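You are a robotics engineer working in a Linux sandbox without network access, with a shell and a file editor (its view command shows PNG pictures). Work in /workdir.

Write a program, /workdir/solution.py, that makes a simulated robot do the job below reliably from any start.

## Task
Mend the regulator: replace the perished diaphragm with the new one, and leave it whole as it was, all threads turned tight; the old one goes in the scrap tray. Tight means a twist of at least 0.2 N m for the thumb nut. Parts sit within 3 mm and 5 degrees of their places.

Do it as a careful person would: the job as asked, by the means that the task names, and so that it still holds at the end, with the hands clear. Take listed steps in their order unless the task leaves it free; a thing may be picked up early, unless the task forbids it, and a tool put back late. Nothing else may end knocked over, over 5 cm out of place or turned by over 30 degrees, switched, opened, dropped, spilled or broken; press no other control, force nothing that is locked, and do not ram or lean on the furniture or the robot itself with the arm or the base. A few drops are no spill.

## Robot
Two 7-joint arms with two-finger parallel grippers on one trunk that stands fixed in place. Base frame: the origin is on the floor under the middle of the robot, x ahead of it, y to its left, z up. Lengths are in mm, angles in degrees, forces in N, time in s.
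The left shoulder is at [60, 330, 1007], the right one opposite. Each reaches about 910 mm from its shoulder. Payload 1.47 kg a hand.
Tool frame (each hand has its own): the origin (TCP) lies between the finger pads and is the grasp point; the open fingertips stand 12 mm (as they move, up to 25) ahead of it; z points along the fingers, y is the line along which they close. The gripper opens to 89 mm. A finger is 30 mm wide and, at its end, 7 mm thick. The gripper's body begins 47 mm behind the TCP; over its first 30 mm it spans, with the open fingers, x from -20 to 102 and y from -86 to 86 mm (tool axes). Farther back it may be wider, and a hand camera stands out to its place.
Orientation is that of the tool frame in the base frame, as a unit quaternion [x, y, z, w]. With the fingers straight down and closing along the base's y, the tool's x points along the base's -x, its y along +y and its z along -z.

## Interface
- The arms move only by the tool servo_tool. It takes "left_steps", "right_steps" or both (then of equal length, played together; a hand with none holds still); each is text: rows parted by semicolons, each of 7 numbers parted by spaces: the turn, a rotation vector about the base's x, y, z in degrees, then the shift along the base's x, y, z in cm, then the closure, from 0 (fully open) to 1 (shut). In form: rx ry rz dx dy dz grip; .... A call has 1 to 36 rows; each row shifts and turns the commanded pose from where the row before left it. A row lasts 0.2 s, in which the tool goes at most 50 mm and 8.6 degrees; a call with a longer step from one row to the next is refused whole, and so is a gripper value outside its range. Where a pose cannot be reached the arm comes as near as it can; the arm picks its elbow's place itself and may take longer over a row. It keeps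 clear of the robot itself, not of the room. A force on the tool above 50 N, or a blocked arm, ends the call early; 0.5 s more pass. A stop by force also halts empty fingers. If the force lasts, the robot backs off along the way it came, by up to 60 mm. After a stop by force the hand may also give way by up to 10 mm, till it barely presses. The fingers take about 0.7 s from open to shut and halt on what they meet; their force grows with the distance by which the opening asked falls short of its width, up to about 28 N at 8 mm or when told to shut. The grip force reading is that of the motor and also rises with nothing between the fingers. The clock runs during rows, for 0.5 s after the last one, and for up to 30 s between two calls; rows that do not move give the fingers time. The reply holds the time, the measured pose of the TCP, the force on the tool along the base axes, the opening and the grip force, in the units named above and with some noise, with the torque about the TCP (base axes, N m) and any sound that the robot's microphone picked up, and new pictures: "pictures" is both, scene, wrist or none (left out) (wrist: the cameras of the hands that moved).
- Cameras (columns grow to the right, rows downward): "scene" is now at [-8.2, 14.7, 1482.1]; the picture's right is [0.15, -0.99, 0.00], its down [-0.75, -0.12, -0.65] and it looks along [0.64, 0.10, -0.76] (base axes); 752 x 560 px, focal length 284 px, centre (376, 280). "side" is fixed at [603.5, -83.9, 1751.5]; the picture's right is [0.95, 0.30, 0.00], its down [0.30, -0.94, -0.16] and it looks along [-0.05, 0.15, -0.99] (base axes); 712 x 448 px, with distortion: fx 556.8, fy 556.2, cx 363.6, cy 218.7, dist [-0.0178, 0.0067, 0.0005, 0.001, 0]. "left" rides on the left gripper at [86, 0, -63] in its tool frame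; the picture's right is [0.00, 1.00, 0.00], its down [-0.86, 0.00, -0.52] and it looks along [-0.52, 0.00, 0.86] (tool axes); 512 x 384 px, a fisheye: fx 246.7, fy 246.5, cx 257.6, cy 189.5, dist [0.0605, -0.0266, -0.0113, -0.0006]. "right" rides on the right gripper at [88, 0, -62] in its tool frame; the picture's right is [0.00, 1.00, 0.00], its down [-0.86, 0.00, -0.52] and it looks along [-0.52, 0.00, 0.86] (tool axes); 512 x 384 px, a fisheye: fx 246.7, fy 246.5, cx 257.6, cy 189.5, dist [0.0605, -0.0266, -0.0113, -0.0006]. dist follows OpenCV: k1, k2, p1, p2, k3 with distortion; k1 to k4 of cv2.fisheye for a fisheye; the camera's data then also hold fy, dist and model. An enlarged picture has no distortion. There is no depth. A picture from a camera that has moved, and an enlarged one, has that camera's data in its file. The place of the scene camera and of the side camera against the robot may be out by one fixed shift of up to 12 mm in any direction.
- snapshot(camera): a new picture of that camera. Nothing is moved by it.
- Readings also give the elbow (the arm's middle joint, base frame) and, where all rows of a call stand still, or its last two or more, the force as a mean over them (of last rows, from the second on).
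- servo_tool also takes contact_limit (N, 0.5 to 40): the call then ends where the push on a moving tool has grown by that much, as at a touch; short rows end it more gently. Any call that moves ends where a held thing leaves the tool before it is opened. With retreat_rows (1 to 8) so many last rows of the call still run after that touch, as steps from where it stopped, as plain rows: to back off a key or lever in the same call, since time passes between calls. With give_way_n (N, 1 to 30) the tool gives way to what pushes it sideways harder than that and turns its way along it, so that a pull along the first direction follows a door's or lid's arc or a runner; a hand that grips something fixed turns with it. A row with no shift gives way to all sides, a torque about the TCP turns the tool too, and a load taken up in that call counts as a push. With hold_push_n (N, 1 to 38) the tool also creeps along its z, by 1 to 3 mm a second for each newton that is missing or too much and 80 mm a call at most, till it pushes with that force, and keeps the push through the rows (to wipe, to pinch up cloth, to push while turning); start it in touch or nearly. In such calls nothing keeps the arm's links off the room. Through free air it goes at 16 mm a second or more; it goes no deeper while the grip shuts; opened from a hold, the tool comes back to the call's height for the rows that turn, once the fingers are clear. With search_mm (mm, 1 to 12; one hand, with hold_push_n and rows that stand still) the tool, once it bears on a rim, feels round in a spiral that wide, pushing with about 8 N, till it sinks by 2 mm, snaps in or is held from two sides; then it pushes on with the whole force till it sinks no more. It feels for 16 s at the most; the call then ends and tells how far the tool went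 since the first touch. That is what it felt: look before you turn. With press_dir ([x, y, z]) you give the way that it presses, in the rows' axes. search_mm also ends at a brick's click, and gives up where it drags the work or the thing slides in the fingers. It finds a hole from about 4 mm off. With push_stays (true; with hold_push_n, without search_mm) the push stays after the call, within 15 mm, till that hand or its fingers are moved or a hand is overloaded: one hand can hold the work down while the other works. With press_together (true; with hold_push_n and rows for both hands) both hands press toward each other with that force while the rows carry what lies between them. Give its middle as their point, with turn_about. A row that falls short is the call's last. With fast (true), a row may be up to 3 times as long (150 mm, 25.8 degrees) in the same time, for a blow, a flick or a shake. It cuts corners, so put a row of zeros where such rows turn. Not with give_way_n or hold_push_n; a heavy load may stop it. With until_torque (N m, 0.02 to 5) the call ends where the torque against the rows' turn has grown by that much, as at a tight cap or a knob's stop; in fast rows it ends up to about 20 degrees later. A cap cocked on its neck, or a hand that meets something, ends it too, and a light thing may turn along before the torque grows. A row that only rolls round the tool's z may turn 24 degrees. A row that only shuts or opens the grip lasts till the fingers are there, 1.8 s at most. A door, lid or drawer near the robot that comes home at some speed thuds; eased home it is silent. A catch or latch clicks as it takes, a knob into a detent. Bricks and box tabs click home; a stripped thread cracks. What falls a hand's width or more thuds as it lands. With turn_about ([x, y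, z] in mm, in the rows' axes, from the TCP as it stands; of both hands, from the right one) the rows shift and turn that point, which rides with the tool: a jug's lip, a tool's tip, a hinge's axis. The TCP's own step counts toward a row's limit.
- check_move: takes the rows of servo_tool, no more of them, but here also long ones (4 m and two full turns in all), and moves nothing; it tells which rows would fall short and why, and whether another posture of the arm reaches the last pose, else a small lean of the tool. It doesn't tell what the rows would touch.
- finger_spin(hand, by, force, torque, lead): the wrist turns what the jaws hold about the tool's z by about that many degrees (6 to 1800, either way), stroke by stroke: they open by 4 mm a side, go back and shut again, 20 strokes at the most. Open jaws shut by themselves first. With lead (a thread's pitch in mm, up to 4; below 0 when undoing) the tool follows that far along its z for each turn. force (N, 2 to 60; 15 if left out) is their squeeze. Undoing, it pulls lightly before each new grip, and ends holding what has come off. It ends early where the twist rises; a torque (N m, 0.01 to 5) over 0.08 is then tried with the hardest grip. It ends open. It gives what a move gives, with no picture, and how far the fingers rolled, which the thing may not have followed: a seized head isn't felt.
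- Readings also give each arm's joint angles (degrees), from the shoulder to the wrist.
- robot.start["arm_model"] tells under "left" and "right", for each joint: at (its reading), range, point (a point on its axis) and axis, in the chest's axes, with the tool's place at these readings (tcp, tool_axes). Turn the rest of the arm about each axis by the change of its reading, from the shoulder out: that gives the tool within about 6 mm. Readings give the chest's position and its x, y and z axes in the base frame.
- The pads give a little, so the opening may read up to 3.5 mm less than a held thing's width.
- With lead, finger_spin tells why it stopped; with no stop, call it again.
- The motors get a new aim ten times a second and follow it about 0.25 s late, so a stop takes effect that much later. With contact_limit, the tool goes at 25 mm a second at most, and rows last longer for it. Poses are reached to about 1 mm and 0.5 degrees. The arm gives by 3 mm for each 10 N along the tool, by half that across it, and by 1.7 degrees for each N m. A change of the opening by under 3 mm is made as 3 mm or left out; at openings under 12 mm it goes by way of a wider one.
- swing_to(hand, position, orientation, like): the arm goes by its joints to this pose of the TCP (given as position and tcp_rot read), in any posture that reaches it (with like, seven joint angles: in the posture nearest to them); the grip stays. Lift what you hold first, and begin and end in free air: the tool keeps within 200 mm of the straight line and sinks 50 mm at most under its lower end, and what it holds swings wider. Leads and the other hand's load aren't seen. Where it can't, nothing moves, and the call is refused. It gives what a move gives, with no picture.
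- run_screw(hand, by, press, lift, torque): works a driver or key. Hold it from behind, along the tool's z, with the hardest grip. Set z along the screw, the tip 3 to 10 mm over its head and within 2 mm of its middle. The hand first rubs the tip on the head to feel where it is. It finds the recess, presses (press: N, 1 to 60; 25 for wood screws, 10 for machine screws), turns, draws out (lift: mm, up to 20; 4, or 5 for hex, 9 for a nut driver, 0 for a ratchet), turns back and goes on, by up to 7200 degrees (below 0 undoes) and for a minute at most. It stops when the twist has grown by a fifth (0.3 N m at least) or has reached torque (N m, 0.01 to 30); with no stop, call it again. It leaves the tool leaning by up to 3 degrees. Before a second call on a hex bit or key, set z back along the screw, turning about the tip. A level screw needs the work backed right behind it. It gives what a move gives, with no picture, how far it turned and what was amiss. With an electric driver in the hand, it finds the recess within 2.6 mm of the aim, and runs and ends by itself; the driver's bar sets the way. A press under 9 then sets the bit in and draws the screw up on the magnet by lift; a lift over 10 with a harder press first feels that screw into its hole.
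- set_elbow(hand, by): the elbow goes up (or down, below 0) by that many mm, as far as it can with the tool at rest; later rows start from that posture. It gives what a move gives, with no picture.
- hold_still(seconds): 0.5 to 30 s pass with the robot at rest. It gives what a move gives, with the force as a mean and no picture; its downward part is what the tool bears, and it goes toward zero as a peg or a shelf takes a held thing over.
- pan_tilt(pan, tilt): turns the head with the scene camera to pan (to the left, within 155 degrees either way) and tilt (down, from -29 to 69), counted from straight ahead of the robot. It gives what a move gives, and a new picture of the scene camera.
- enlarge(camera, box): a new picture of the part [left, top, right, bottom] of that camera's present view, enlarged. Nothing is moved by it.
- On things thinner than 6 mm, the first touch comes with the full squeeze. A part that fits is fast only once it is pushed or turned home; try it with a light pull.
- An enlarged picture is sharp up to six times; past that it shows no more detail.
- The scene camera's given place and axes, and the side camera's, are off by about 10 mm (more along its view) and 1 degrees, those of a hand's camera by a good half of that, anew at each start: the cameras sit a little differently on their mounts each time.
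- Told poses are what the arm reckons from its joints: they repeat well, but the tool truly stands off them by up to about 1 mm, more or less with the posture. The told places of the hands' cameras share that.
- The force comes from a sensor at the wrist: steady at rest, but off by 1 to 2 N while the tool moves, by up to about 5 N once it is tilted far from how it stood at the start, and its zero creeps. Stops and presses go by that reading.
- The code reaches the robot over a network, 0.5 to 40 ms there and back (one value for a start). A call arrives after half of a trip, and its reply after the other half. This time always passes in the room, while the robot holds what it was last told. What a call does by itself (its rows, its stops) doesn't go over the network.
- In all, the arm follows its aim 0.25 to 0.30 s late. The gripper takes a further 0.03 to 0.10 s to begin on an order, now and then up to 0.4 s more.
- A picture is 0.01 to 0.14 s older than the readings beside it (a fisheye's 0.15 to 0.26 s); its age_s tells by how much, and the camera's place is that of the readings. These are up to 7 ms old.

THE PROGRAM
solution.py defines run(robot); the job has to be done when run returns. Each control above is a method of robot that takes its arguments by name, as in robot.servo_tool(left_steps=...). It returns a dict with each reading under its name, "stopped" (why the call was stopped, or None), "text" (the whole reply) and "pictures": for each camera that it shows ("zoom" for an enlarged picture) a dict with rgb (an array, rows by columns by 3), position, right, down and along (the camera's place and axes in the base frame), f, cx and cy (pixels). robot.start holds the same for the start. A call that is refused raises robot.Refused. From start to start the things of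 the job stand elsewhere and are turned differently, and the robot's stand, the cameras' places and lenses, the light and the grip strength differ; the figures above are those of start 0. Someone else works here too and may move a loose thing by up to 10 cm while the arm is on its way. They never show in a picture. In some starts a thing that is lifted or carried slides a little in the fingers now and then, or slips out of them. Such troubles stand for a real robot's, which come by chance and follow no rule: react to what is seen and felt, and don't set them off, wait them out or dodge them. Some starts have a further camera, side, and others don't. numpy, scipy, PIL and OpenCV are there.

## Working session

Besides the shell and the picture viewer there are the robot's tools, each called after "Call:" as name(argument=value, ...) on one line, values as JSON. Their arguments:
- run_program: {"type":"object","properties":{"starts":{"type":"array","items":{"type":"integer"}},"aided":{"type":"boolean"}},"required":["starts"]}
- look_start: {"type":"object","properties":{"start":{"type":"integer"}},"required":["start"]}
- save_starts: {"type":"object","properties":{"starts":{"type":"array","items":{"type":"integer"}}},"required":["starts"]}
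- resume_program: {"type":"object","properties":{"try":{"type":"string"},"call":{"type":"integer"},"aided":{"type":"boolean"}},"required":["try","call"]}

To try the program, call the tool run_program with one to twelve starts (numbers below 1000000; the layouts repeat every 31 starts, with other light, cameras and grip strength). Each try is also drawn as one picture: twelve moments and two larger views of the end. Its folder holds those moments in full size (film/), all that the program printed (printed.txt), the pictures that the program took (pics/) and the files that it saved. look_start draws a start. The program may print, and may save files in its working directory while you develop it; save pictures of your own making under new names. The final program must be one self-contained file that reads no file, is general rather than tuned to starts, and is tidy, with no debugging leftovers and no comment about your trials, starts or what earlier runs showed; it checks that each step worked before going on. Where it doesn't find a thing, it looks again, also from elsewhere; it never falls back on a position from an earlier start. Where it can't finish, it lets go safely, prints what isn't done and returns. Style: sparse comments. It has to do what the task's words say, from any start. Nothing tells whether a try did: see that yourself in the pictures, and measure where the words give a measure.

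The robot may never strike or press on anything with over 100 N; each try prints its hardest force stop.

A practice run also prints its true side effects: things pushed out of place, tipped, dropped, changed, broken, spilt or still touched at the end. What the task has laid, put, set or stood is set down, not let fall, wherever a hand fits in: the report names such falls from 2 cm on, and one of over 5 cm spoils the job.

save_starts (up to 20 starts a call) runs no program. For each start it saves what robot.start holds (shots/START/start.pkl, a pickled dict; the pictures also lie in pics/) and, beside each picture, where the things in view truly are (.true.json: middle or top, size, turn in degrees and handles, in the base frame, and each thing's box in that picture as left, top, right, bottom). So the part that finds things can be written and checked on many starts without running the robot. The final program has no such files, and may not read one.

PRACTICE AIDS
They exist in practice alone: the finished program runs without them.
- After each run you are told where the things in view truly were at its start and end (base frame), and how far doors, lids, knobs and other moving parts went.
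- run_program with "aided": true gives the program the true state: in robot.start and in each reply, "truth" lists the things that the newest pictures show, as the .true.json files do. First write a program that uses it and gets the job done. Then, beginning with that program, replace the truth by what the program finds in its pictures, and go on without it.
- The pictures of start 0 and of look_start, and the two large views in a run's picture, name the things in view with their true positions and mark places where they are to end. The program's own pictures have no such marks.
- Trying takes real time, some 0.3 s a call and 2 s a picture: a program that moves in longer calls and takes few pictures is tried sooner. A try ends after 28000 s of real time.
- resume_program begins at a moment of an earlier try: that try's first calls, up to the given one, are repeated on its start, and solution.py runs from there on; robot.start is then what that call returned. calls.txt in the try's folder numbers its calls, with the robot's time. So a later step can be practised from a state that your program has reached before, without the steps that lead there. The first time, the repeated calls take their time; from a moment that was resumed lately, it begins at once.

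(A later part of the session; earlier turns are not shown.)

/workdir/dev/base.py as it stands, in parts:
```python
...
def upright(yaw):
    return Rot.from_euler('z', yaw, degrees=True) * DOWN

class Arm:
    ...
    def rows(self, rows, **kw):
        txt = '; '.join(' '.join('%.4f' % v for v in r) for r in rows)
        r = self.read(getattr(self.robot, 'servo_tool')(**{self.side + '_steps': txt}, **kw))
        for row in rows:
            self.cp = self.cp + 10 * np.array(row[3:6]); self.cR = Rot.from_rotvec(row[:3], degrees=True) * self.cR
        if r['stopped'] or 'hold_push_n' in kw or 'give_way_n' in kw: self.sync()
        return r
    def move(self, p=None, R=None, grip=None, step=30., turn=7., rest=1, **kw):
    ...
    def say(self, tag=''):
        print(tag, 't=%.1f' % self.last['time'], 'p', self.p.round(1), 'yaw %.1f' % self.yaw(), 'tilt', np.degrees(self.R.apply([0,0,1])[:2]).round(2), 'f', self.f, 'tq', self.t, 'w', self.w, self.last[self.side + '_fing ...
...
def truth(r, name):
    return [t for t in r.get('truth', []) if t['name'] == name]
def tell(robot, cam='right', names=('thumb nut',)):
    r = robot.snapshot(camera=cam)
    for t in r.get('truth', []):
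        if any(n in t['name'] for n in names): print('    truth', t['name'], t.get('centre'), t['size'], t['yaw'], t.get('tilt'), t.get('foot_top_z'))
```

```bash
cd /workdir; cat $(ls -d runs/* | tail -1)/printed.txt | cut -c1-170
```

```text
over t=3.4 p [600.4 -99.5 949.9] yaw -89.8 tilt [-0.08 -0.08] f [ 0.2  0.1 -0.1] tq [0.   0.02 0.  ] w 38.1 0.2 q [ 53.  28. -39.  88.  18.  70. -78.] 
over t=4.9 p [655.  -63.1 870.6] yaw -89.8 tilt [-0.08 -0.08] f [ 0.3  0.  -0.1] tq [0.   0.04 0.  ] w 38.1 0.0 q [ 45.  46. -32.  73.  24.  68. -78.] 
zero cmd [655. -64. 870.] err [0.  0.8 0.5] rot [-0.08  0.08  0.16] [ 44.9  45.8 -32.2  72.7  24.2  68.2 -78.5] 5.7
zero cmd [655. -64. 870.] err [0.  0.8 0.6] rot [-0.08  0.08  0.16] [ 44.9  45.8 -32.2  72.7  24.2  68.2 -78.5] 6.4
zero cmd [655. -64. 870.] err [0.  0.8 0.6] rot [-0.08  0.08  0.16] [ 44.9  45.8 -32.2  72.7  24.2  68.2 -78.5] 7.2
hold cmd [655. -64. 870.] err [0.  0.8 0.6] rot [-0.08  0.08  0.16] [ 44.9  45.8 -32.2  72.7  24.2  68.3 -78.5] 9.7
y 0.02 cmd [655.   -63.98 870.  ] err [0.   0.78 0.6 ] rot [-0.08  0.08  0.16] [ 44.9  45.8 -32.2  72.7  24.2  68.2 -78.5] 10.4
y 0.10 cmd [655.   -63.88 870.  ] err [0.   0.68 0.6 ] rot [-0.08  0.08  0.16] [ 44.9  45.8 -32.2  72.7  24.2  68.3 -78.5] 11.2
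y 0.10 cmd [655.   -63.78 870.  ] err [0.   0.58 0.6 ] rot [-0.08  0.08  0.16] [ 44.9  45.8 -32.2  72.7  24.2  68.2 -78.5] 11.9
y 0.10 cmd [655.   -63.68 870.  ] err [0.   0.48 0.6 ] rot [-0.08  0.08  0.16] [ 44.9  45.8 -32.2  72.7  24.2  68.2 -78.5] 12.7
y 0.10 cmd [655.   -63.58 870.  ] err [0.   0.38 0.6 ] rot [-0.08  0.08  0.16] [ 44.9  45.8 -32.2  72.7  24.2  68.3 -78.5] 13.4
y 0.10 cmd [655.   -63.48 870.  ] err [0.   1.48 0.8 ] rot [-0.08  0.08  0.16] [ 44.9  45.9 -32.1  72.5  24.2  68.3 -78.4] 14.2
y 0.10 cmd [655.   -63.38 870.  ] err [0.1  1.18 0.7 ] rot [-0.08  0.08  0.16] [ 44.9  45.9 -32.1  72.5  24.2  68.3 -78.4] 14.9
y 0.10 cmd [655.   -63.28 870.  ] err [0.1  1.08 0.8 ] rot [-0.08  0.08  0.16] [ 44.9  45.9 -32.1  72.5  24.2  68.3 -78.4] 15.6
y 0.10 cmd [655.   -63.18 870.  ] err [0.1  0.98 0.7 ] rot [-0.08  0.08  0.16] [ 44.9  45.9 -32.1  72.5  24.2  68.3 -78.4] 16.4
y 0.10 cmd [655.   -63.08 870.  ] err [0.1  0.88 0.7 ] rot [-0.08  0.08  0.16] [ 44.9  45.9 -32.1  72.5  24.2  68.3 -78.4] 17.1
y 0.10 cmd [655.   -62.98 870.  ] err [0.1  0.78 0.7 ] rot [-0.08  0.08  0.16] [ 44.9  45.9 -32.1  72.5  24.2  68.3 -78.4] 17.9
y -0.10 cmd [655.   -63.08 870.  ] err [0.1  0.88 0.7 ] rot [-0.08  0.08  0.16] [ 44.9  45.9 -32.1  72.5  24.2  68.3 -78.4] 18.6
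y -0.10 cmd [655.   -63.18 870.  ] err [0.1  0.98 0.7 ] rot [-0.08  0.08  0.16] [ 44.9  45.9 -32.1  72.5  24.2  68.3 -78.4] 19.4
y -0.10 cmd [655.   -63.28 870.  ] err [0.1  1.08 0.7 ] rot [-0.08  0.08  0.16] [ 44.9  45.9 -32.1  72.5  24.2  68.3 -78.4] 20.1
y -0.10 cmd [655.   -63.38 870.  ] err [0.1  1.18 0.7 ] rot [-0.08  0.08  0.16] [ 44.9  45.9 -32.1  72.5  24.2  68.3 -78.4] 20.9
y -0.10 cmd [655.   -63.48 870.  ] err [0.1  1.28 0.7 ] rot [-0.08  0.08  0.16] [ 44.9  45.9 -32.1  72.5  24.2  68.3 -78.4] 21.6
y -0.10 cmd [655.   -63.58 870.  ] err [0.1  1.38 0.7 ] rot [-0.08  0.08  0.16] [ 44.9  45.9 -32.1  72.5  24.2  68.3 -78.4] 22.3
x 0.30 cmd [655.3  -63.58 870.  ] err [-0.2   1.38  0.7 ] rot [-0.08  0.08  0.16] [ 44.9  45.9 -32.1  72.5  24.2  68.3 -78.4] 23.1
x 0.30 cmd [655.6  -63.58 870.  ] err [0.7  0.28 0.5 ] rot [-0.08  0.08  0.16] [ 44.7  46.1 -32.1  72.2  24.3  68.4 -78.4] 23.8
x 0.30 cmd [655.9  -63.58 870.  ] err [0.3  0.58 0.5 ] rot [-0.08  0.08  0.16] [ 44.7  46.  -32.1  72.2  24.3  68.4 -78.4] 24.6
x 0.30 cmd [656.2  -63.58 870.  ] err [0.   0.58 0.6 ] rot [-0.08  0.08  0.16] [ 44.7  46.  -32.1  72.2  24.3  68.4 -78.4] 25.3
x -0.30 cmd [655.9  -63.58 870.  ] err [0.3  0.58 0.6 ] rot [-0.08  0.08  0.16] [ 44.7  46.  -32.1  72.2  24.3  68.4 -78.4] 26.1
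x -0.30 cmd [655.6  -63.58 870.  ] err [0.6  0.58 0.6 ] rot [-0.08  0.08  0.16] [ 44.7  46.  -32.1  72.2  24.3  68.4 -78.4] 26.8
x -0.30 cmd [655.3  -63.58 870.  ] err [0.   0.28 0.5 ] rot [-0.08  0.08  0.16] [ 44.9  45.8 -32.1  72.7  24.2  68.2 -78.4] 27.6
x -0.30 cmd [655.   -63.58 870.  ] err [0.3  0.18 0.6 ] rot [-0.08  0.08  0.16] [ 44.9  45.8 -32.1  72.6  24.2  68.3 -78.4] 28.3
z 2.00 cmd [655.   -63.58 872.  ] err [0.1  1.48 1.  ] rot [0.   0.16 0.16] [ 44.9  45.7 -32.1  72.4  24.1  68.6 -78.3] 29.1
z -2.00 cmd [655.   -63.58 870.  ] err [0.2  0.28 0.8 ] rot [-0.08  0.08  0.16] [ 44.8  45.8 -32.   72.6  24.2  68.3 -78.4] 29.8
z 2.00 cmd [655.   -63.58 872.  ] err [0.4  0.48 1.  ] rot [0.   0.16 0.16] [ 44.8  45.7 -32.1  72.5  24.1  68.5 -78.4] 30.5
z -2.00 cmd [655.   -63.58 870.  ] err [0.4  0.38 0.6 ] rot [-0.08  0.08  0.16] [ 44.8  45.8 -32.   72.6  24.1  68.3 -78.4] 31.3
z 2.00 cmd [655.   -63.58 872.  ] err [0.2  0.28 1.2 ] rot [0.   0.16 0.16] [ 44.8  45.6 -32.   72.5  24.   68.5 -78.3] 32.0
z -2.00 cmd [655.   -63.58 870.  ] err [0.   1.48 0.9 ] rot [-0.08  0.08  0.16] [ 44.8  45.8 -31.9  72.5  24.1  68.3 -78.3] 32.8
z 10.00 cmd [655.   -63.58 880.  ] err [-0.4   0.78  0.2 ] rot [-0.08  0.08  0.16] [ 44.7  45.2 -32.   72.   23.6  69.4 -78. ] 33.5
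z -10.00 cmd [655.   -63.58 870.  ] err [0.3  0.78 0.8 ] rot [0.   0.16 0.16] [ 44.6  45.7 -31.6  72.6  23.8  68.2 -78.2] 34.3
z 10.00 cmd [655.   -63.58 880.  ] err [-0.4   0.98  0.8 ] rot [0.   0.16 0.16] [ 45.7  45.5 -33.6  72.   24.9  69.7 -78.6] 35.0
z -10.00 cmd [655.   -63.58 870.  ] err [0.3  0.98 1.3 ] rot [-0.08  0.08  0.16] [ 45.5  46.2 -33.2  72.4  25.   68.6 -78.8] 35.8
yaw 1.00 cmd [655.   -63.58 870.  ] err [0.4  0.28 0.3 ] rot [-0.15 -0.06  0.33] [  41.    44.2  -25.7   73.1   19.1   66.9 -121.1] 36.7
yaw -1.00 cmd [655.   -63.58 870.  ] err [0.4  0.88 1.1 ] rot [ 0.    0.   -0.16] [ 44.6  45.7 -31.7  72.6  23.9  68.2 -77.8] 37.6
yaw 1.00 cmd [655.   -63.58 870.  ] err [-0.4   1.38  0.9 ] rot [-0.11  0.04  0.33] [  41.1   44.2  -25.7   72.9   19.    67.2 -120.9] 38.6
yaw -1.00 cmd [655.   -63.58 870.  ] err [0.   1.08 0.5 ] rot [ 0.    0.16 -0.16] [ 44.6  45.8 -31.7  72.5  23.9  68.3 -77.8] 39.5
yaw -1.00 cmd [655.   -63.58 870.  ] err [0.5  0.68 0.4 ] rot [0.11 0.04 0.03] [ 49.6  48.5 -40.6  72.2  31.3  70.1 -36.7] 40.6
yaw 1.00 cmd [655.   -63.58 870.  ] err [0.5  0.88 0.9 ] rot [0.16 0.   0.4 ] [ 45.5  46.2 -33.2  72.5  25.2  68.4 -79.1] 41.5
yaw -1.00 cmd [655.   -63.58 870.  ] err [0.6  0.08 0.6 ] rot [0.11 0.04 0.03] [ 49.8  48.6 -41.   72.3  31.7  70.2 -36.9] 42.5
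yaw 1.00 cmd [655.   -63.58 870.  ] err [ 0.5  -0.02  0.7 ] rot [-0.08  0.08  0.49] [ 44.4  45.7 -31.5  72.6  23.8  68.2 -78.6] 43.4
```

```bash
cd /workdir; cat > dev/e4.py <<'EOF'
def run(robot):
    a = Arm(robot, 'right')
    a.grip = 1 - 36 / 89
    a.move([600, -100, 950], upright(-90))
    a.move([655, -64, 870], upright(-90)); a.say('over')
    off = a.p - a.cp
    P = np.array([655, -64, 836.]) - off
    a.move(P, step=5, contact_limit=5); a.say('down')
    op = 1 - 34 / 89
    a.rows([[0, 0, -22.5, 0, 0, 0, op]] * 2 + [[0] * 6 + [op]]); a.say('back')
    for i in range(40):
        a.rows([[0] * 6 + [1]] * 3); a.say('shut')
        f0 = a.f
        a.rows([[0, 0, 15, 0, 0, 0.03, 1]] * 6 + [[0] * 6 + [1]] * 2); a.say('turned %d' % i)
        if i % 4 == 3 or abs(a.f[2] - f0[2]) < 2:
            r = robot.enlarge(camera='right', box=[156, 120, 356, 320])
            print([(t['centre'], t['yaw'], t['tilt']) for t in truth(r, 'thumb nut')])
        if abs(a.f[2] - f0[2]) < 2:
            a.rows([[0, 0, 0, 0, 0, 0.15, 1]] + [[0] * 6 + [1]] * 2); a.say('pull')
            if abs(a.f[2] - f0[2]) < 2:
                break
            a.rows([[0, 0, 0, 0, 0, -0.15, 1]])
        a.rows([[0, 0, 0, 0, 0, -0.18 + 0.025, 1]] + [[0] * 6 + [op]] + [[0, 0, -22.5, 0, 0, 0, op]] * 4 + [[0] * 6 + [op]])
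    a.grip = 1
    a.move(a.cp + [0, 0, 20], upright(-90), step=4); a.say('up')
    tell(robot)
    robot.enlarge(camera='right', box=[156, 120, 356, 320])
    robot.enlarge(camera='scene', box=[385, 225, 475, 295])
EOF
cat dev/base.py dev/e4.py > solution.py
```

```text
(no output)
```

Call:
run_program(starts=[0], aided=true)

```text
start 0: the program ran to its end; ended at 21 s after 15 calls; force stops 0; side effects: none; picture: runs/006_start0/film.png
truly, at the start (base frame, mm): new diaphragm middle [608.0, -197.0, 751.0], turned -146.0 degrees; regulator cover middle [655.0, -20.0, 814.0], turned -90.0 degrees; thumb nut middle [655.0, 24.0, 816.0], turned -90.0 degrees; thumb nut middle [655.0, -64.0, 816.0], turned -90.0 degrees; scrap top [655.0, 250.0, 744.0], turned -90.0 degrees
truly, at the end (base frame, mm): new diaphragm middle [608.0, -197.0, 751.0], turned -146.0 degrees; regulator cover middle [655.0, -20.0, 814.0], turned -90.0 degrees; thumb nut middle [655.0, 24.0, 816.0], turned -90.0 degrees; thumb nut middle [655.0, -64.0, 816.0], turned 39.0 degrees; scrap top [655.0, 250.0, 744.0], turned -90.0 degrees; milk bar leaflet middle [896.0, -235.0, 873.0], turned 90.0 degrees; scrap tray middle [655.0, 250.0, 754.0], turned -90.0 degrees; regulator leaflet middle [884.0, 242.0, 873.0], turned -89.0 degrees
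over t=5.1 p [654.6 -63.  870.7] yaw -89.6 tilt [ 0.08 -0.08] f [-0.1  0.2  0.2] tq [-0.04 -0.01  0.  ] w 36.0 0.1 q [ 45.  46. -32.  73.  24.  68. -78.] 
down t=7.2 p [655.8 -63.7 835.3] yaw -90.2 tilt [ 0.08 -0.08] f [0.2 0.1 0.1] tq [-0.01  0.03  0.  ] w 36.0 0.1 q [ 46.  48. -32.  75.  26.  64. -79.] 
back t=8.4 p [656.3 -64.1 836. ] yaw -135.2 tilt [ 0.19 -0.17] f [ 0.2  0.4 -0.2] tq [-0.06  0.02  0.  ] w 33.2 0.1 q [ 50.  51. -40.  74.  33.  66. -37.] 
shut t=9.7 p [655.6 -62.9 836.1] yaw -134.6 tilt [ 0.04 -0.11] f [-0.6  2.5  1.1] tq [-0.02  0.09  0.03] w 25.7 28.0 q [ 50.  51. -40.  74.  33.  66. -38.] 
turned 0 t=11.9 p [654.  -63.  835.7] yaw -44.8 tilt [-0.11  0.04] f [-4.   1.9 -0.9] tq [ 0.04 -0.03 -0.02] w 24.8 27.8 q [  40.   46.  -23.   76.   18.   62. -121.] 
shut t=15.4 p [655.8 -62.8 835.8] yaw -135.1 tilt [ 0.04 -0.11] f [ 0.2  2.7 -0.2] tq [-0.03  0.03  0.  ] w 26.0 28.2 q [ 50.  51. -40.  74.  32.  66. -37.] 
turned 1 t=17.5 p [653.7 -62.9 836. ] yaw -44.9 tilt [-0.53  0.22] f [-3.9  1.9  0.2] tq [ 0.04  0.01 -0.01] w 26.0 27.6 q [  40.   46.  -24.   75.   20.   63. -122.] 
[([655.0, 24.0, 816.0], -90.0, 0), ([655.0, -64.0, 816.0], 84.0, 0)]
pull t=18.7 p [653.7 -62.9 836. ] yaw -44.9 tilt [-0.53  0.22] f [-2.4  2.4 -1.2] tq [ 0.08  0.01 -0.03] w 26.0 28.3 q [  40.   46.  -24.   75.   20.   63. -122.] 
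up t=20.8 p [654.8 -62.6 836.5] yaw -89.6 tilt [-0.49 -0.16] f [ 17.9  10.1 -31.2] tq [ 0.19 -0.18  0.02] w 26.0 27.9 q [ 46.  48. -32.  74.  26.  65. -80.] 
    truth thumb nut [655.0, 24.0, 816.0] [26.0, 25.0, 16.0] -90.0 0 [808.0, 824.0]
    truth thumb nut [655.0, -64.0, 816.0] [26.0, 25.0, 16.0] 39.0 0 [808.0, 824.0]
```

```bash
cd /workdir; cat $(ls -d runs/* | tail -1)/printed.txt | sed 's/ q \[.*\]//; s/tilt \[[^]]*\]//' | cut -c1-150 | head -60; ls $(ls -d runs/* | tail -1)/pics
```

```text
over t=5.1 p [654.6 -63.  870.7] yaw -89.6  f [-0.1  0.2  0.2] tq [-0.04 -0.01  0.  ] w 36.0 0.1 
down t=7.2 p [655.8 -63.7 835.3] yaw -90.2  f [0.2 0.1 0.1] tq [-0.01  0.03  0.  ] w 36.0 0.1 
back t=8.4 p [656.3 -64.1 836. ] yaw -135.2  f [ 0.2  0.4 -0.2] tq [-0.06  0.02  0.  ] w 33.2 0.1 
shut t=9.7 p [655.6 -62.9 836.1] yaw -134.6  f [-0.6  2.5  1.1] tq [-0.02  0.09  0.03] w 25.7 28.0 
turned 0 t=11.9 p [654.  -63.  835.7] yaw -44.8  f [-4.   1.9 -0.9] tq [ 0.04 -0.03 -0.02] w 24.8 27.8 
shut t=15.4 p [655.8 -62.8 835.8] yaw -135.1  f [ 0.2  2.7 -0.2] tq [-0.03  0.03  0.  ] w 26.0 28.2 
turned 1 t=17.5 p [653.7 -62.9 836. ] yaw -44.9  f [-3.9  1.9  0.2] tq [ 0.04  0.01 -0.01] w 26.0 27.6 
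[([655.0, 24.0, 816.0], -90.0, 0), ([655.0, -64.0, 816.0], 84.0, 0)]
pull t=18.7 p [653.7 -62.9 836. ] yaw -44.9  f [-2.4  2.4 -1.2] tq [ 0.08  0.01 -0.03] w 26.0 28.3 
up t=20.8 p [654.8 -62.6 836.5] yaw -89.6  f [ 17.9  10.1 -31.2] tq [ 0.19 -0.18  0.02] w 26.0 27.9 
    truth thumb nut [655.0, 24.0, 816.0] [26.0, 25.0, 16.0] -90.0 0 [808.0, 824.0]
    truth thumb nut [655.0, -64.0, 816.0] [26.0, 25.0, 16.0] 39.0 0 [808.0, 824.0]
000_left.json
000_left.png
000_right.json
000_right.png
000_scene.json
000_scene.png
000_side.json
000_side.png
013_zoom.json
013_zoom.png
016_right.json
016_right.png
017_zoom.json
017_zoom.png
018_zoom.json
018_zoom.png
```

```bash
cd /workdir; cat > dev/e4.py <<'EOF'
def run(robot):
    a = Arm(robot, 'right')
    a.grip = 1 - 36 / 89
    a.move([600, -100, 950], upright(-90))
    a.move([655, -64, 870], upright(-90)); a.say('over')
    off = a.p - a.cp
    P = np.array([654.8, -63.5, 836.]) - off
    a.move(P, step=5, contact_limit=5); a.say('down')
    op = 1 - 34 / 89
    a.rows([[0] * 6 + [1]] * 3); a.say('shut')
    for ax in (2, 0, 1):
        for d in (1, 1, 2, 2, -2, -2, -2, -2, -2, 4):
            row = [0] * 6 + [1]; row[3 + ax] = d / 10
            a.rows([row] + [[0] * 6 + [1]] * 2); print('stiff', ax, (a.cp - P).round(1), a.p, a.f, a.t)
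    a.rows([[0] * 6 + [op]] + [[0, 0, -22.5, 0, 0, 0, op]] * 2 + [[0] * 6 + [op]]); a.say('back')
    for i in range(40):
        a.rows([[0] * 6 + [1]] * 2)
        z0 = a.p[2]
        a.rows([[0, 0, 15, 0, 0, 0.4 / 6, 1]] * 6 + [[0] * 6 + [1]] * 2); print('turned', i, 'z0', z0, 'rise %.1f' % (a.p[2] - z0), a.p, a.f, a.t, a.w)
        free = a.p[2] - z0 > 2.5
        if i % 4 == 3 or free:
            r = robot.enlarge(camera='right', box=[156, 120, 356, 320])
            print([(t['centre'], t['yaw'], t['tilt']) for t in truth(r, 'thumb nut')])
        if free: break
        a.rows([[0, 0, 0, 0, 0, -0.4 + 0.025, 1]] + [[0] * 6 + [op]] + [[0, 0, -22.5, 0, 0, 0, op]] * 4 + [[0] * 6 + [op]])
    else:
        return
    a.grip = 1
    a.move(a.cp + [0, 0, 15], step=3, contact_limit=6); a.say('up')
    a.move(None, upright(-90)); a.say('up')
    tell(robot)
    robot.enlarge(camera='right', box=[156, 120, 356, 320])
    robot.enlarge(camera='scene', box=[385, 225, 475, 295])
EOF
cat dev/base.py dev/e4.py > solution.py
```

```text
(no output)
```

Call:
run_program(starts=[0], aided=true)

```text
start 0: the program ran to its end; ended at 185 s after 121 calls; force stops 0; side effects: wr nut1 is still touched; picture: runs/007_start0/film.png
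truly, at the start (base frame, mm): new diaphragm middle [608.0, -197.0, 751.0], turned -146.0 degrees; regulator cover middle [655.0, -20.0, 814.0], turned -90.0 degrees; thumb nut middle [655.0, 24.0, 816.0], turned -90.0 degrees; thumb nut middle [655.0, -64.0, 816.0], turned -90.0 degrees; scrap top [655.0, 250.0, 744.0], turned -90.0 degrees
truly, at the end (base frame, mm): new diaphragm middle [608.0, -197.0, 751.0], turned -146.0 degrees; regulator cover middle [655.0, -20.0, 814.0], turned -90.0 degrees; thumb nut middle [655.0, 24.0, 816.0], turned -90.0 degrees; thumb nut middle [656.0, -65.0, 841.0], turned -53.0 degrees; scrap top [655.0, 250.0, 744.0], turned -90.0 degrees; milk bar leaflet middle [896.0, -235.0, 873.0], turned 90.0 degrees; scrap tray middle [655.0, 250.0, 754.0], turned -90.0 degrees; regulator leaflet middle [884.0, 242.0, 873.0], turned -89.0 degrees
turned 7 z0 838.7 rise 0.2 [654.2 -63.5 838.9] [-0.3  3.2 -5.8] [ 0.03 -0.03 -0.01] 26.0
[([655.0, 24.0, 816.0], -90.0, 0), ([655.0, -64.0, 818.0], -97.0, 0)]
turned 8 z0 839.3 rise 0.2 [654.3 -63.6 839.5] [-1.4  2.3 -7.7] [ 0.   -0.03  0.  ] 24.8
turned 9 z0 839.4 rise 0.2 [654.5 -63.7 839.6] [-1.3  2.4 -8.3] [0.03 0.02 0.03] 26.0
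turned 10 z0 840.9 rise -0.1 [654.  -63.3 840.8] [-0.2  3.1 -4.3] [ 0.04  0.01 -0.02] 24.8
turned 11 z0 840.1 rise 0.1 [654.5 -63.6 840.2] [-2.   0.5 -7.6] [0.06 0.05 0.  ] 26.0
[([655.0, 24.0, 816.0], -90.0, 0), ([655.0, -64.0, 819.0], -98.0, 0)]
turned 12 z0 840.4 rise 0.8 [654.1 -63.1 841.2] [ 0.5  3.  -4.4] [ 0.   -0.01 -0.02] 24.8
turned 13 z0 841.3 rise 0.4 [654.5 -63.5 841.7] [-2.3  0.4 -8.5] [0.   0.01 0.02] 26.0
turned 14 z0 841.8 rise 0.3 [654.3 -63.4 842.1] [ 0.3  2.6 -6.4] [ 0.02  0.12 -0.02] 24.8
turned 15 z0 841.9 rise 0.2 [654.3 -63.4 842.1] [-0.8  2.4 -7.4] [ 0.06 -0.01  0.  ] 26.0
[([655.0, 24.0, 816.0], -90.0, 0), ([655.0, -64.0, 820.0], -97.0, 0)]
turned 16 z0 842.9 rise 0.1 [653.8 -63.1 843. ] [-1.   2.5 -3.8] [ 0.05 -0.05 -0.01] 24.8
turned 17 z0 842.2 rise 0.4 [654.3 -63.5 842.6] [-0.9  2.6 -5.9] [ 0.03 -0.01  0.  ] 26.0
turned 18 z0 843.5 rise 0.3 [654.4 -63.5 843.8] [-1.   2.8 -4.3] [ 0.03 -0.03 -0.02] 24.8
turned 19 z0 843.6 rise 0.3 [654.6 -63.8 843.9] [-2.2 -0.3 -8.3] [0.04 0.03 0.02] 26.0
[([655.0, 24.0, 816.0], -90.0, 0), ([655.0, -64.0, 821.0], -98.0, 0)]
turned 20 z0 843.9 rise 0.3 [654.8 -64.  844.2] [-2.6 -0.4 -8.8] [0.05 0.   0.02] 24.8
turned 21 z0 844.1 rise 0.7 [654.4 -63.3 844.8] [-0.2  3.  -5.7] [ 0.07 -0.02 -0.01] 26.0
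turned 22 z0 844.5 rise 0.2 [654.3 -63.4 844.7] [ 0.9  3.7 -4.2] [ 0.01  0.11 -0.02] 24.8
turned 23 z0 844.7 rise 0.4 [654.  -63.1 845.1] [-1.   2.6 -5.6] [ 0.03 -0.01 -0.01] 26.0
[([655.0, 24.0, 816.0], -90.0, 0), ([655.0, -64.0, 822.0], -98.0, 0)]
turned 24 z0 845.6 rise 3.9 [655.1 -63.7 849.5] [ 0.1  0.4 -0.3] [-0.05  0.02  0.  ] 24.8
[([655.0, 24.0, 816.0], -90.0, 0), ([656.0, -64.0, 826.0], -8.0, 0)]
up t=182.7 p [655.7 -63.9 864.3] yaw -45.0 tilt [0.04 0.11] f [ 0.5  0.2 -0.3] tq [-0.03  0.07  0.  ] w 24.8 28.0 q [  42.   45.  -27.   74.   20.   66. -122.] 
up t=184.9 p [655.5 -64.2 864.7] yaw -89.8 tilt [0. 0.] f [ 0.4  0.3 -0.4] tq [-0.04  0.06  0.  ] w 24.8 28.7 q [ 47.  47. -35.  73.  27.  68. -80.] 
    truth thumb nut [655.0, 24.0, 816.0] [26.0, 25.0, 16.0] -90.0 0 [808.0, 824.0]
    truth thumb nut [656.0, -65.0, 841.0] [26.0, 25.0, 16.0] -53.0 0 [833.0, 849.0]
```

```bash
cd /workdir; cat $(ls -d runs/* | tail -1)/printed.txt | sed 's/ q \[.*\]//; s/tilt \[[^]]*\]//' | cut -c1-150 | head -60; ls $(ls -d runs/* | tail -1)/pics/*.png
```

```text
over t=5.1 p [654.6 -63.  870.7] yaw -89.6  f [-0.1  0.2  0.2] tq [-0.04 -0.01  0.  ] w 36.0 0.1 
down t=7.2 p [655.1 -64.  835.4] yaw -90.2  f [0.2 0.2 0. ] tq [-0.02  0.03  0.  ] w 36.0 0.1 
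shut t=8.6 p [654.6 -63.7 835.8] yaw -90.2  f [-3.3 -0.3  1.5] tq [ 0.    0.14 -0.01] w 24.8 27.5 
stiff 2 [0. 0. 1.] [654.6 -63.7 835.8] [-2.  -0.1 -2.3] [-0.06 -0.06  0.  ]
stiff 2 [0. 0. 2.] [654.6 -63.7 835.8] [ 1.3  0.9 -6.2] [-0.07  0.06  0.  ]
stiff 2 [0. 0. 4.] [654.6 -63.7 835.8] [ -2.    0.2 -10.3] [-0.06  0.    0.01]
stiff 2 [0. 0. 6.] [654.6 -63.7 835.8] [  2.8   2.1 -15. ] [-0.03 -0.02  0.02]
stiff 2 [0. 0. 4.] [654.6 -63.7 835.8] [ -3.    0.3 -10.8] [ 0.02 -0.01  0.03]
stiff 2 [0. 0. 2.] [654.6 -63.7 835.8] [-1.   0.6 -7.8] [0.02 0.09 0.01]
stiff 2 [ 0.  0. -0.] [654.6 -63.7 835.8] [-1.9  0.   0. ] [-0.02  0.19  0.03]
stiff 2 [ 0.  0. -2.] [654.6 -63.7 835.8] [-2.6 -0.3  1.3] [-0.04  0.16  0.02]
stiff 2 [ 0.  0. -4.] [654.6 -63.7 835.8] [-5.2 -1.4  5. ] [-0.07  0.13  0.03]
stiff 2 [ 0.  0. -0.] [654.6 -63.7 835.8] [0.5 0.3 0.1] [0.   0.08 0.01]
stiff 0 [ 1.  0. -0.] [654.6 -63.7 835.8] [-2.  -0.7  0.1] [0.04 0.1  0.02]
stiff 0 [ 2.  0. -0.] [654.6 -63.7 835.8] [-6.1 -1.7 -0.1] [0.02 0.03 0.02]
stiff 0 [ 4.  0. -0.] [654.7 -63.7 835.7] [-11.6  -2.2   0.9] [0.01 0.09 0.  ]
stiff 0 [ 6.  0. -0.] [654.9 -63.7 835.6] [-16.1  -3.4   2.7] [0.01 0.2  0.01]
stiff 0 [ 4.  0. -0.] [654.8 -63.7 835.6] [-10.2  -1.6   1. ] [-0.02  0.24  0.02]
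stiff 0 [ 2.  0. -0.] [654.7 -63.7 835.6] [-5.1 -1.2  0. ] [-0.03  0.29  0.04]
stiff 0 [ 0.  0. -0.] [654.7 -63.7 835.6] [-2.6 -0.4 -0.1] [-0.04  0.25  0.03]
stiff 0 [-2.  0. -0.] [654.5 -63.7 835.5] [ 3.2  1.2 -0.1] [0.05 0.16 0.  ]
stiff 0 [-4.  0. -0.] [654.4 -63.7 835.5] [ 9.1  3.1 -0.3] [-0.02  0.1   0.04]
stiff 0 [ 0.  0. -0.] [654.5 -63.7 835.5] [ 0.4  0.2 -0.1] [ 0.08  0.01 -0.01]
stiff 1 [ 0.  1. -0.] [654.5 -63.7 835.5] [-2.9 -1.8  0. ] [ 0.02 -0.01  0.04]
stiff 1 [ 0.  2. -0.] [654.6 -63.7 835.5] [-3.  -2.8 -0.1] [ 0.   -0.01  0.04]
stiff 1 [ 0.  4. -0.] [654.6 -63.6 835.5] [-3.8 -4.9 -0.1] [-0.02  0.04  0.04]
stiff 1 [ 0.  6. -0.] [654.6 -63.5 835.5] [-4.6 -7.1 -0.1] [-0.07  0.03  0.04]
stiff 1 [ 0.  4. -0.] [654.6 -63.5 835.5] [-4. -5.  0.] [-0.09  0.08 -0.04]
stiff 1 [ 0.  2. -0.] [654.6 -63.6 835.5] [-3.8 -2.5  0. ] [-0.14  0.05 -0.04]
stiff 1 [ 0.  0. -0.] [654.6 -63.6 835.5] [ 0.3  0.4 -0.1] [-0.13  0.12 -0.03]
stiff 1 [ 0. -2. -0.] [654.5 -63.7 835.5] [ 1.5  3.1 -0.1] [-0.08  0.05 -0.03]
stiff 1 [ 0. -4. -0.] [654.5 -63.8 835.5] [1.5 5.  0. ] [-0.06  0.   -0.04]
stiff 1 [ 0.  0. -0.] [654.5 -63.8 835.5] [-0.7  0.2 -0.1] [0.08 0.07 0.04]
back t=46.0 p [655.1 -63.7 836.3] yaw -135.0  f [0.2 0.2 0. ] tq [-0.03  0.02  0.  ] w 33.7 0.1 
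turned 0 z0 836.4 rise -0.2 [654.3 -63.7 836.2] [-2.7  0.5 -7.7] [ 0.   -0.05  0.  ] 24.8
turned 1 z0 835.8 rise 0.2 [654.3 -63.6 836. ] [-2.4  0.4 -6.1] [ 0.07 -0.02  0.01] 26.0
turned 2 z0 836.2 rise 0.3 [654.6 -63.9 836.5] [-2.7  0.2 -7.3] [ 0.02 -0.05 -0.02] 24.8
turned 3 z0 837.0 rise 0.3 [654.3 -63.6 837.3] [-2.3  0.8 -8.2] [ 0.   -0.01  0.03] 26.0
[([655.0, 24.0, 816.0], -90.0, 0), ([655.0, -64.0, 817.0], -96.0, 0)]
turned 4 z0 837.1 rise 0.5 [654.1 -63.3 837.6] [-1.1  2.6 -6.6] [ 0.   -0.07 -0.02] 24.8
turned 5 z0 838.1 rise 0.2 [654.2 -63.4 838.3] [-0.6  2.3 -7.4] [0.06 0.04 0.03] 26.0
turned 6 z0 837.9 rise 0.4 [654.3 -63.5 838.3] [-0.4  2.8 -4. ] [ 0.07 -0.04  0.02] 24.8
turned 7 z0 838.7 rise 0.2 [654.2 -63.5 838.9] [-0.3  3.2 -5.8] [ 0.03 -0.03 -0.01] 26.0
[([655.0, 24.0, 816.0], -90.0, 0), ([655.0, -64.0, 818.0], -97.0, 0)]
turned 8 z0 839.3 rise 0.2 [654.3 -63.6 839.5] [-1.4  2.3 -7.7] [ 0.   -0.03  0.  ] 24.8
turned 9 z0 839.4 rise 0.2 [654.5 -63.7 839.6] [-1.3  2.4 -8.3] [0.03 0.02 0.03] 26.0
turned 10 z0 840.9 rise -0.1 [654.  -63.3 840.8] [-0.2  3.1 -4.3] [ 0.04  0.01 -0.02] 24.8
turned 11 z0 840.1 rise 0.1 [654.5 -63.6 840.2] [-2.   0.5 -7.6] [0.06 0.05 0.  ] 26.0
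[([655.0, 24.0, 816.0], -90.0, 0), ([655.0, -64.0, 819.0], -98.0, 0)]
turned 12 z0 840.4 rise 0.8 [654.1 -63.1 841.2] [ 0.5  3.  -4.4] [ 0.   -0.01 -0.02] 24.8
turned 13 z0 841.3 rise 0.4 [654.5 -63.5 841.7] [-2.3  0.4 -8.5] [0.   0.01 0.02] 26.0
turned 14 z0 841.8 rise 0.3 [654.3 -63.4 842.1] [ 0.3  2.6 -6.4] [ 0.02  0.12 -0.02] 24.8
turned 15 z0 841.9 rise 0.2 [654.3 -63.4 842.1] [-0.8  2.4 -7.4] [ 0.06 -0.01  0.  ] 26.0
[([655.0, 24.0, 816.0], -90.0, 0), ([655.0, -64.0, 820.0], -97.0, 0)]
turned 16 z0 842.9 rise 0.1 [653.8 -63.1 843. ] [-1.   2.5 -3.8] [ 0.05 -0.05 -0.01] 24.8
turned 17 z0 842.2 rise 0.4 [654.3 -63.5 842.6] [-0.9  2.6 -5.9] [ 0.03 -0.01  0.  ] 26.0
turned 18 z0 843.5 rise 0.3 [654.4 -63.5 843.8] [-1.   2.8 -4.3] [ 0.03 -0.03 -0.02] 24.8
turned 19 z0 843.6 rise 0.3 [654.6 -63.8 843.9] [-2.2 -0.3 -8.3] [0.04 0.03 0.02] 26.0
[([655.0, 24.0, 816.0], -90.0, 0), ([655.0, -64.0, 821.0], -98.0, 0)]
turned 20 z0 843.9 rise 0.3 [654.8 -64.  844.2] [-2.6 -0.4 -8.8] [0.05 0.   0.02] 24.8
runs/007_start0/pics/000_left.png
runs/007_start0/pics/000_right.png
runs/007_start0/pics/000_scene.png
runs/007_start0/pics/000_side.png
runs/007_start0/pics/058_zoom.png
runs/007_start0/pics/075_zoom.png
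runs/007_start0/pics/092_zoom.png
runs/007_start0/pics/108_zoom.png
runs/007_start0/pics/124_zoom.png
runs/007_start0/pics/139_zoom.png
runs/007_start0/pics/144_zoom.png
runs/007_start0/pics/147_right.png
runs/007_start0/pics/148_zoom.png
runs/007_start0/pics/149_zoom.png
```

View /workdir/runs/007_start0/pics/148_zoom.png

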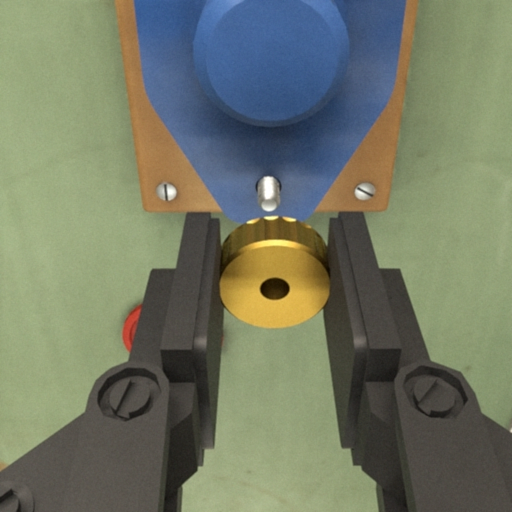

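View /workdir/runs/007_start0/pics/149_zoom.png

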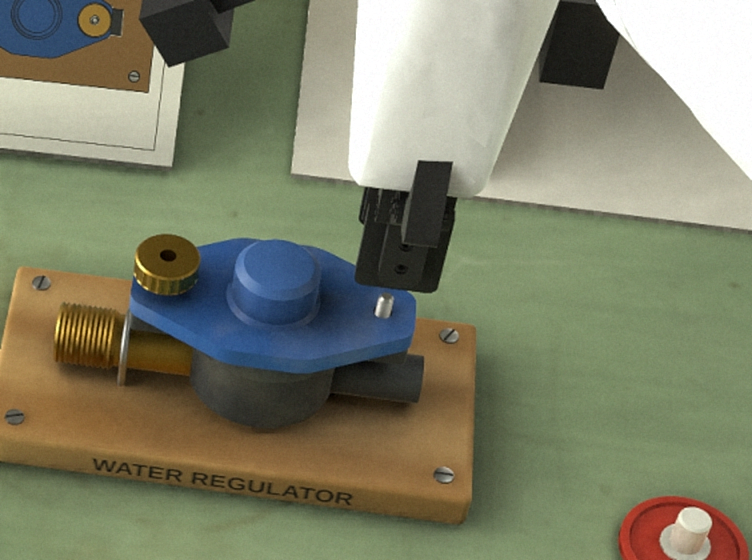

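```bash
cd /workdir; ls -la --time-style=full-iso runs/007_start0/ runs/007_start0/pics | head -24; tail -8 runs/007_start0/calls.txt | cut -c1-150; cat runs/007_start0/pics/148_zoom.json
```

```text
runs/007_start0/:
total 1280
drwxr-xr-x 4 agent agent    4096 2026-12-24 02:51:40.450207753 +0000 .
drwxr-xr-x 8 agent agent    4096 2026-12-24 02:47:41.050218504 +0000 ..
-rw-r--r-- 1 agent agent    2576 1970-01-01 00:00:00.000000000 +0000 calls.txt
drwxr-xr-x 2 agent agent    4096 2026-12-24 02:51:40.438207753 +0000 film
-rw-r--r-- 1 agent agent 1272750 1970-01-01 00:00:00.000000000 +0000 film.png
drwxr-xr-x 2 agent agent    4096 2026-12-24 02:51:20.331099105 +0000 pics
-rw-r--r-- 1 agent agent    6143 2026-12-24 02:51:18.782208726 +0000 printed.txt
-rw-r--r-- 1 agent agent    5123 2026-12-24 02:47:41.056076422 +0000 solution.py

runs/007_start0/pics:
total 5512
drwxr-xr-x 2 agent agent   4096 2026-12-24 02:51:20.331099105 +0000 .
drwxr-xr-x 4 agent agent   4096 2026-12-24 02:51:40.450207753 +0000 ..
-rw-r--r-- 1 agent agent    273 1970-01-01 00:00:00.000000000 +0000 000_left.json
-rw-r--r-- 1 agent agent 294680 1970-01-01 00:00:00.000000000 +0000 000_left.png
-rw-r--r-- 1 agent agent    271 1970-01-01 00:00:00.000000000 +0000 000_right.json
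-rw-r--r-- 1 agent agent 291007 1970-01-01 00:00:00.000000000 +0000 000_right.png
-rw-r--r-- 1 agent agent    191 1970-01-01 00:00:00.000000000 +0000 000_scene.json
-rw-r--r-- 1 agent agent 669440 1970-01-01 00:00:00.000000000 +0000 000_scene.png
-rw-r--r-- 1 agent agent    271 1970-01-01 00:00:00.000000000 +0000 000_side.json
-rw-r--r-- 1 agent agent 460968 1970-01-01 00:00:00.000000000 +0000 000_side.png
-rw-r--r-- 1 agent agent    195 1970-01-01 00:00:00.000000000 +0000 058_zoom.json
114 178.8 s servo_tool
115 180.9 s servo_tool
116 181.0 s enlarge
117 182.7 s servo_tool
118 184.9 s servo_tool
119 184.9 s snapshot
120 184.9 s enlarge
121 184.9 s enlarge
{"position": [654.6, 22.8, 926.4], "right": [1.0, 0.0027, 0.0006], "down": [0.0021, -0.8551, 0.5185], "along": [0.0019, -0.5185, -0.8551], "f": 549.7, "cx": 260.5, "cy": 171.7, "age_s": 0.211}
```

```bash
cd /workdir; cat > dev/cam.py <<'EOF'
import json, numpy as np, cv2
def load(path):
    d = json.load(open(path + '.json'))
    for k in ('position', 'right', 'down', 'along', 'dist'):
        if k in d: d[k] = np.array(d[k], float)
    d['rgb'] = cv2.imread(path + '.png')[:, :, ::-1].copy()
    return d
def project(c, P):
    q = (np.asarray(P, float) - c['position']) @ np.array([c['right'], c['down'], c['along']]).T
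    x, y, z = q[..., 0], q[..., 1], q[..., 2]
    fy = c.get('fy', c['f'])
    if c.get('model') == 'fisheye':
        r = np.hypot(x, y) + 1e-9; th = np.arctan2(r, z); k = c['dist']
        s = th * (1 + k[0] * th**2 + k[1] * th**4 + k[2] * th**6 + k[3] * th**8) / r
        u, v = x * s, y * s
    else:
        u, v = x / z, y / z
        if 'dist' in c:
            k1, k2, p1, p2, k3 = c['dist']; r2 = u * u + v * v; s = 1 + k1 * r2 + k2 * r2**2 + k3 * r2**3
            u, v = u * s + 2 * p1 * u * v + p2 * (r2 + 2 * u * u), v * s + p1 * (r2 + 2 * v * v) + 2 * p2 * u * v
    return np.stack([c['f'] * u + c['cx'], fy * v + c['cy']], -1)
def ortho(c, x0, x1, y0, y1, z, res):
    xs = np.arange(x1, x0, -res); ys = np.arange(y1, y0, -res)
    Y, X = np.meshgrid(ys, xs)
    uv = project(c, np.stack([X, Y, np.full_like(X, z)], -1)).astype(np.float32)
    return cv2.remap(c['rgb'], uv[..., 0], uv[..., 1], cv2.INTER_CUBIC)
EOF
cat > dev/o1.py <<'EOF'
import sys; sys.path.insert(0,'dev')
from cam import *
c=load('shots/0/pics/000_scene'); im=ortho(c,400.,950.,-700.,700.,740.,1.0)
c=load('shots/0/pics/000_right'); im2=ortho(c,400.,950.,-700.,700.,740.,1.0)
out=[]
for m in (im,im2):
    m=m[:,:,::-1].copy()
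    for x in range(400,951,50): cv2.line(m,(0,950-x),(1400,950-x),(255,255,0),1); cv2.putText(m,str(x),(0,950-x),0,.4,(0,0,255))
    for y in range(-700,701,100): cv2.line(m,(700-y,0),(700-y,550),(255,255,0),1); cv2.putText(m,str(y),(700-y,540),0,.4,(0,0,255))
    out.append(m)
cv2.imwrite('v.png',np.vstack(out))
EOF
python3 dev/o1.py
```

```text
(no output)
```

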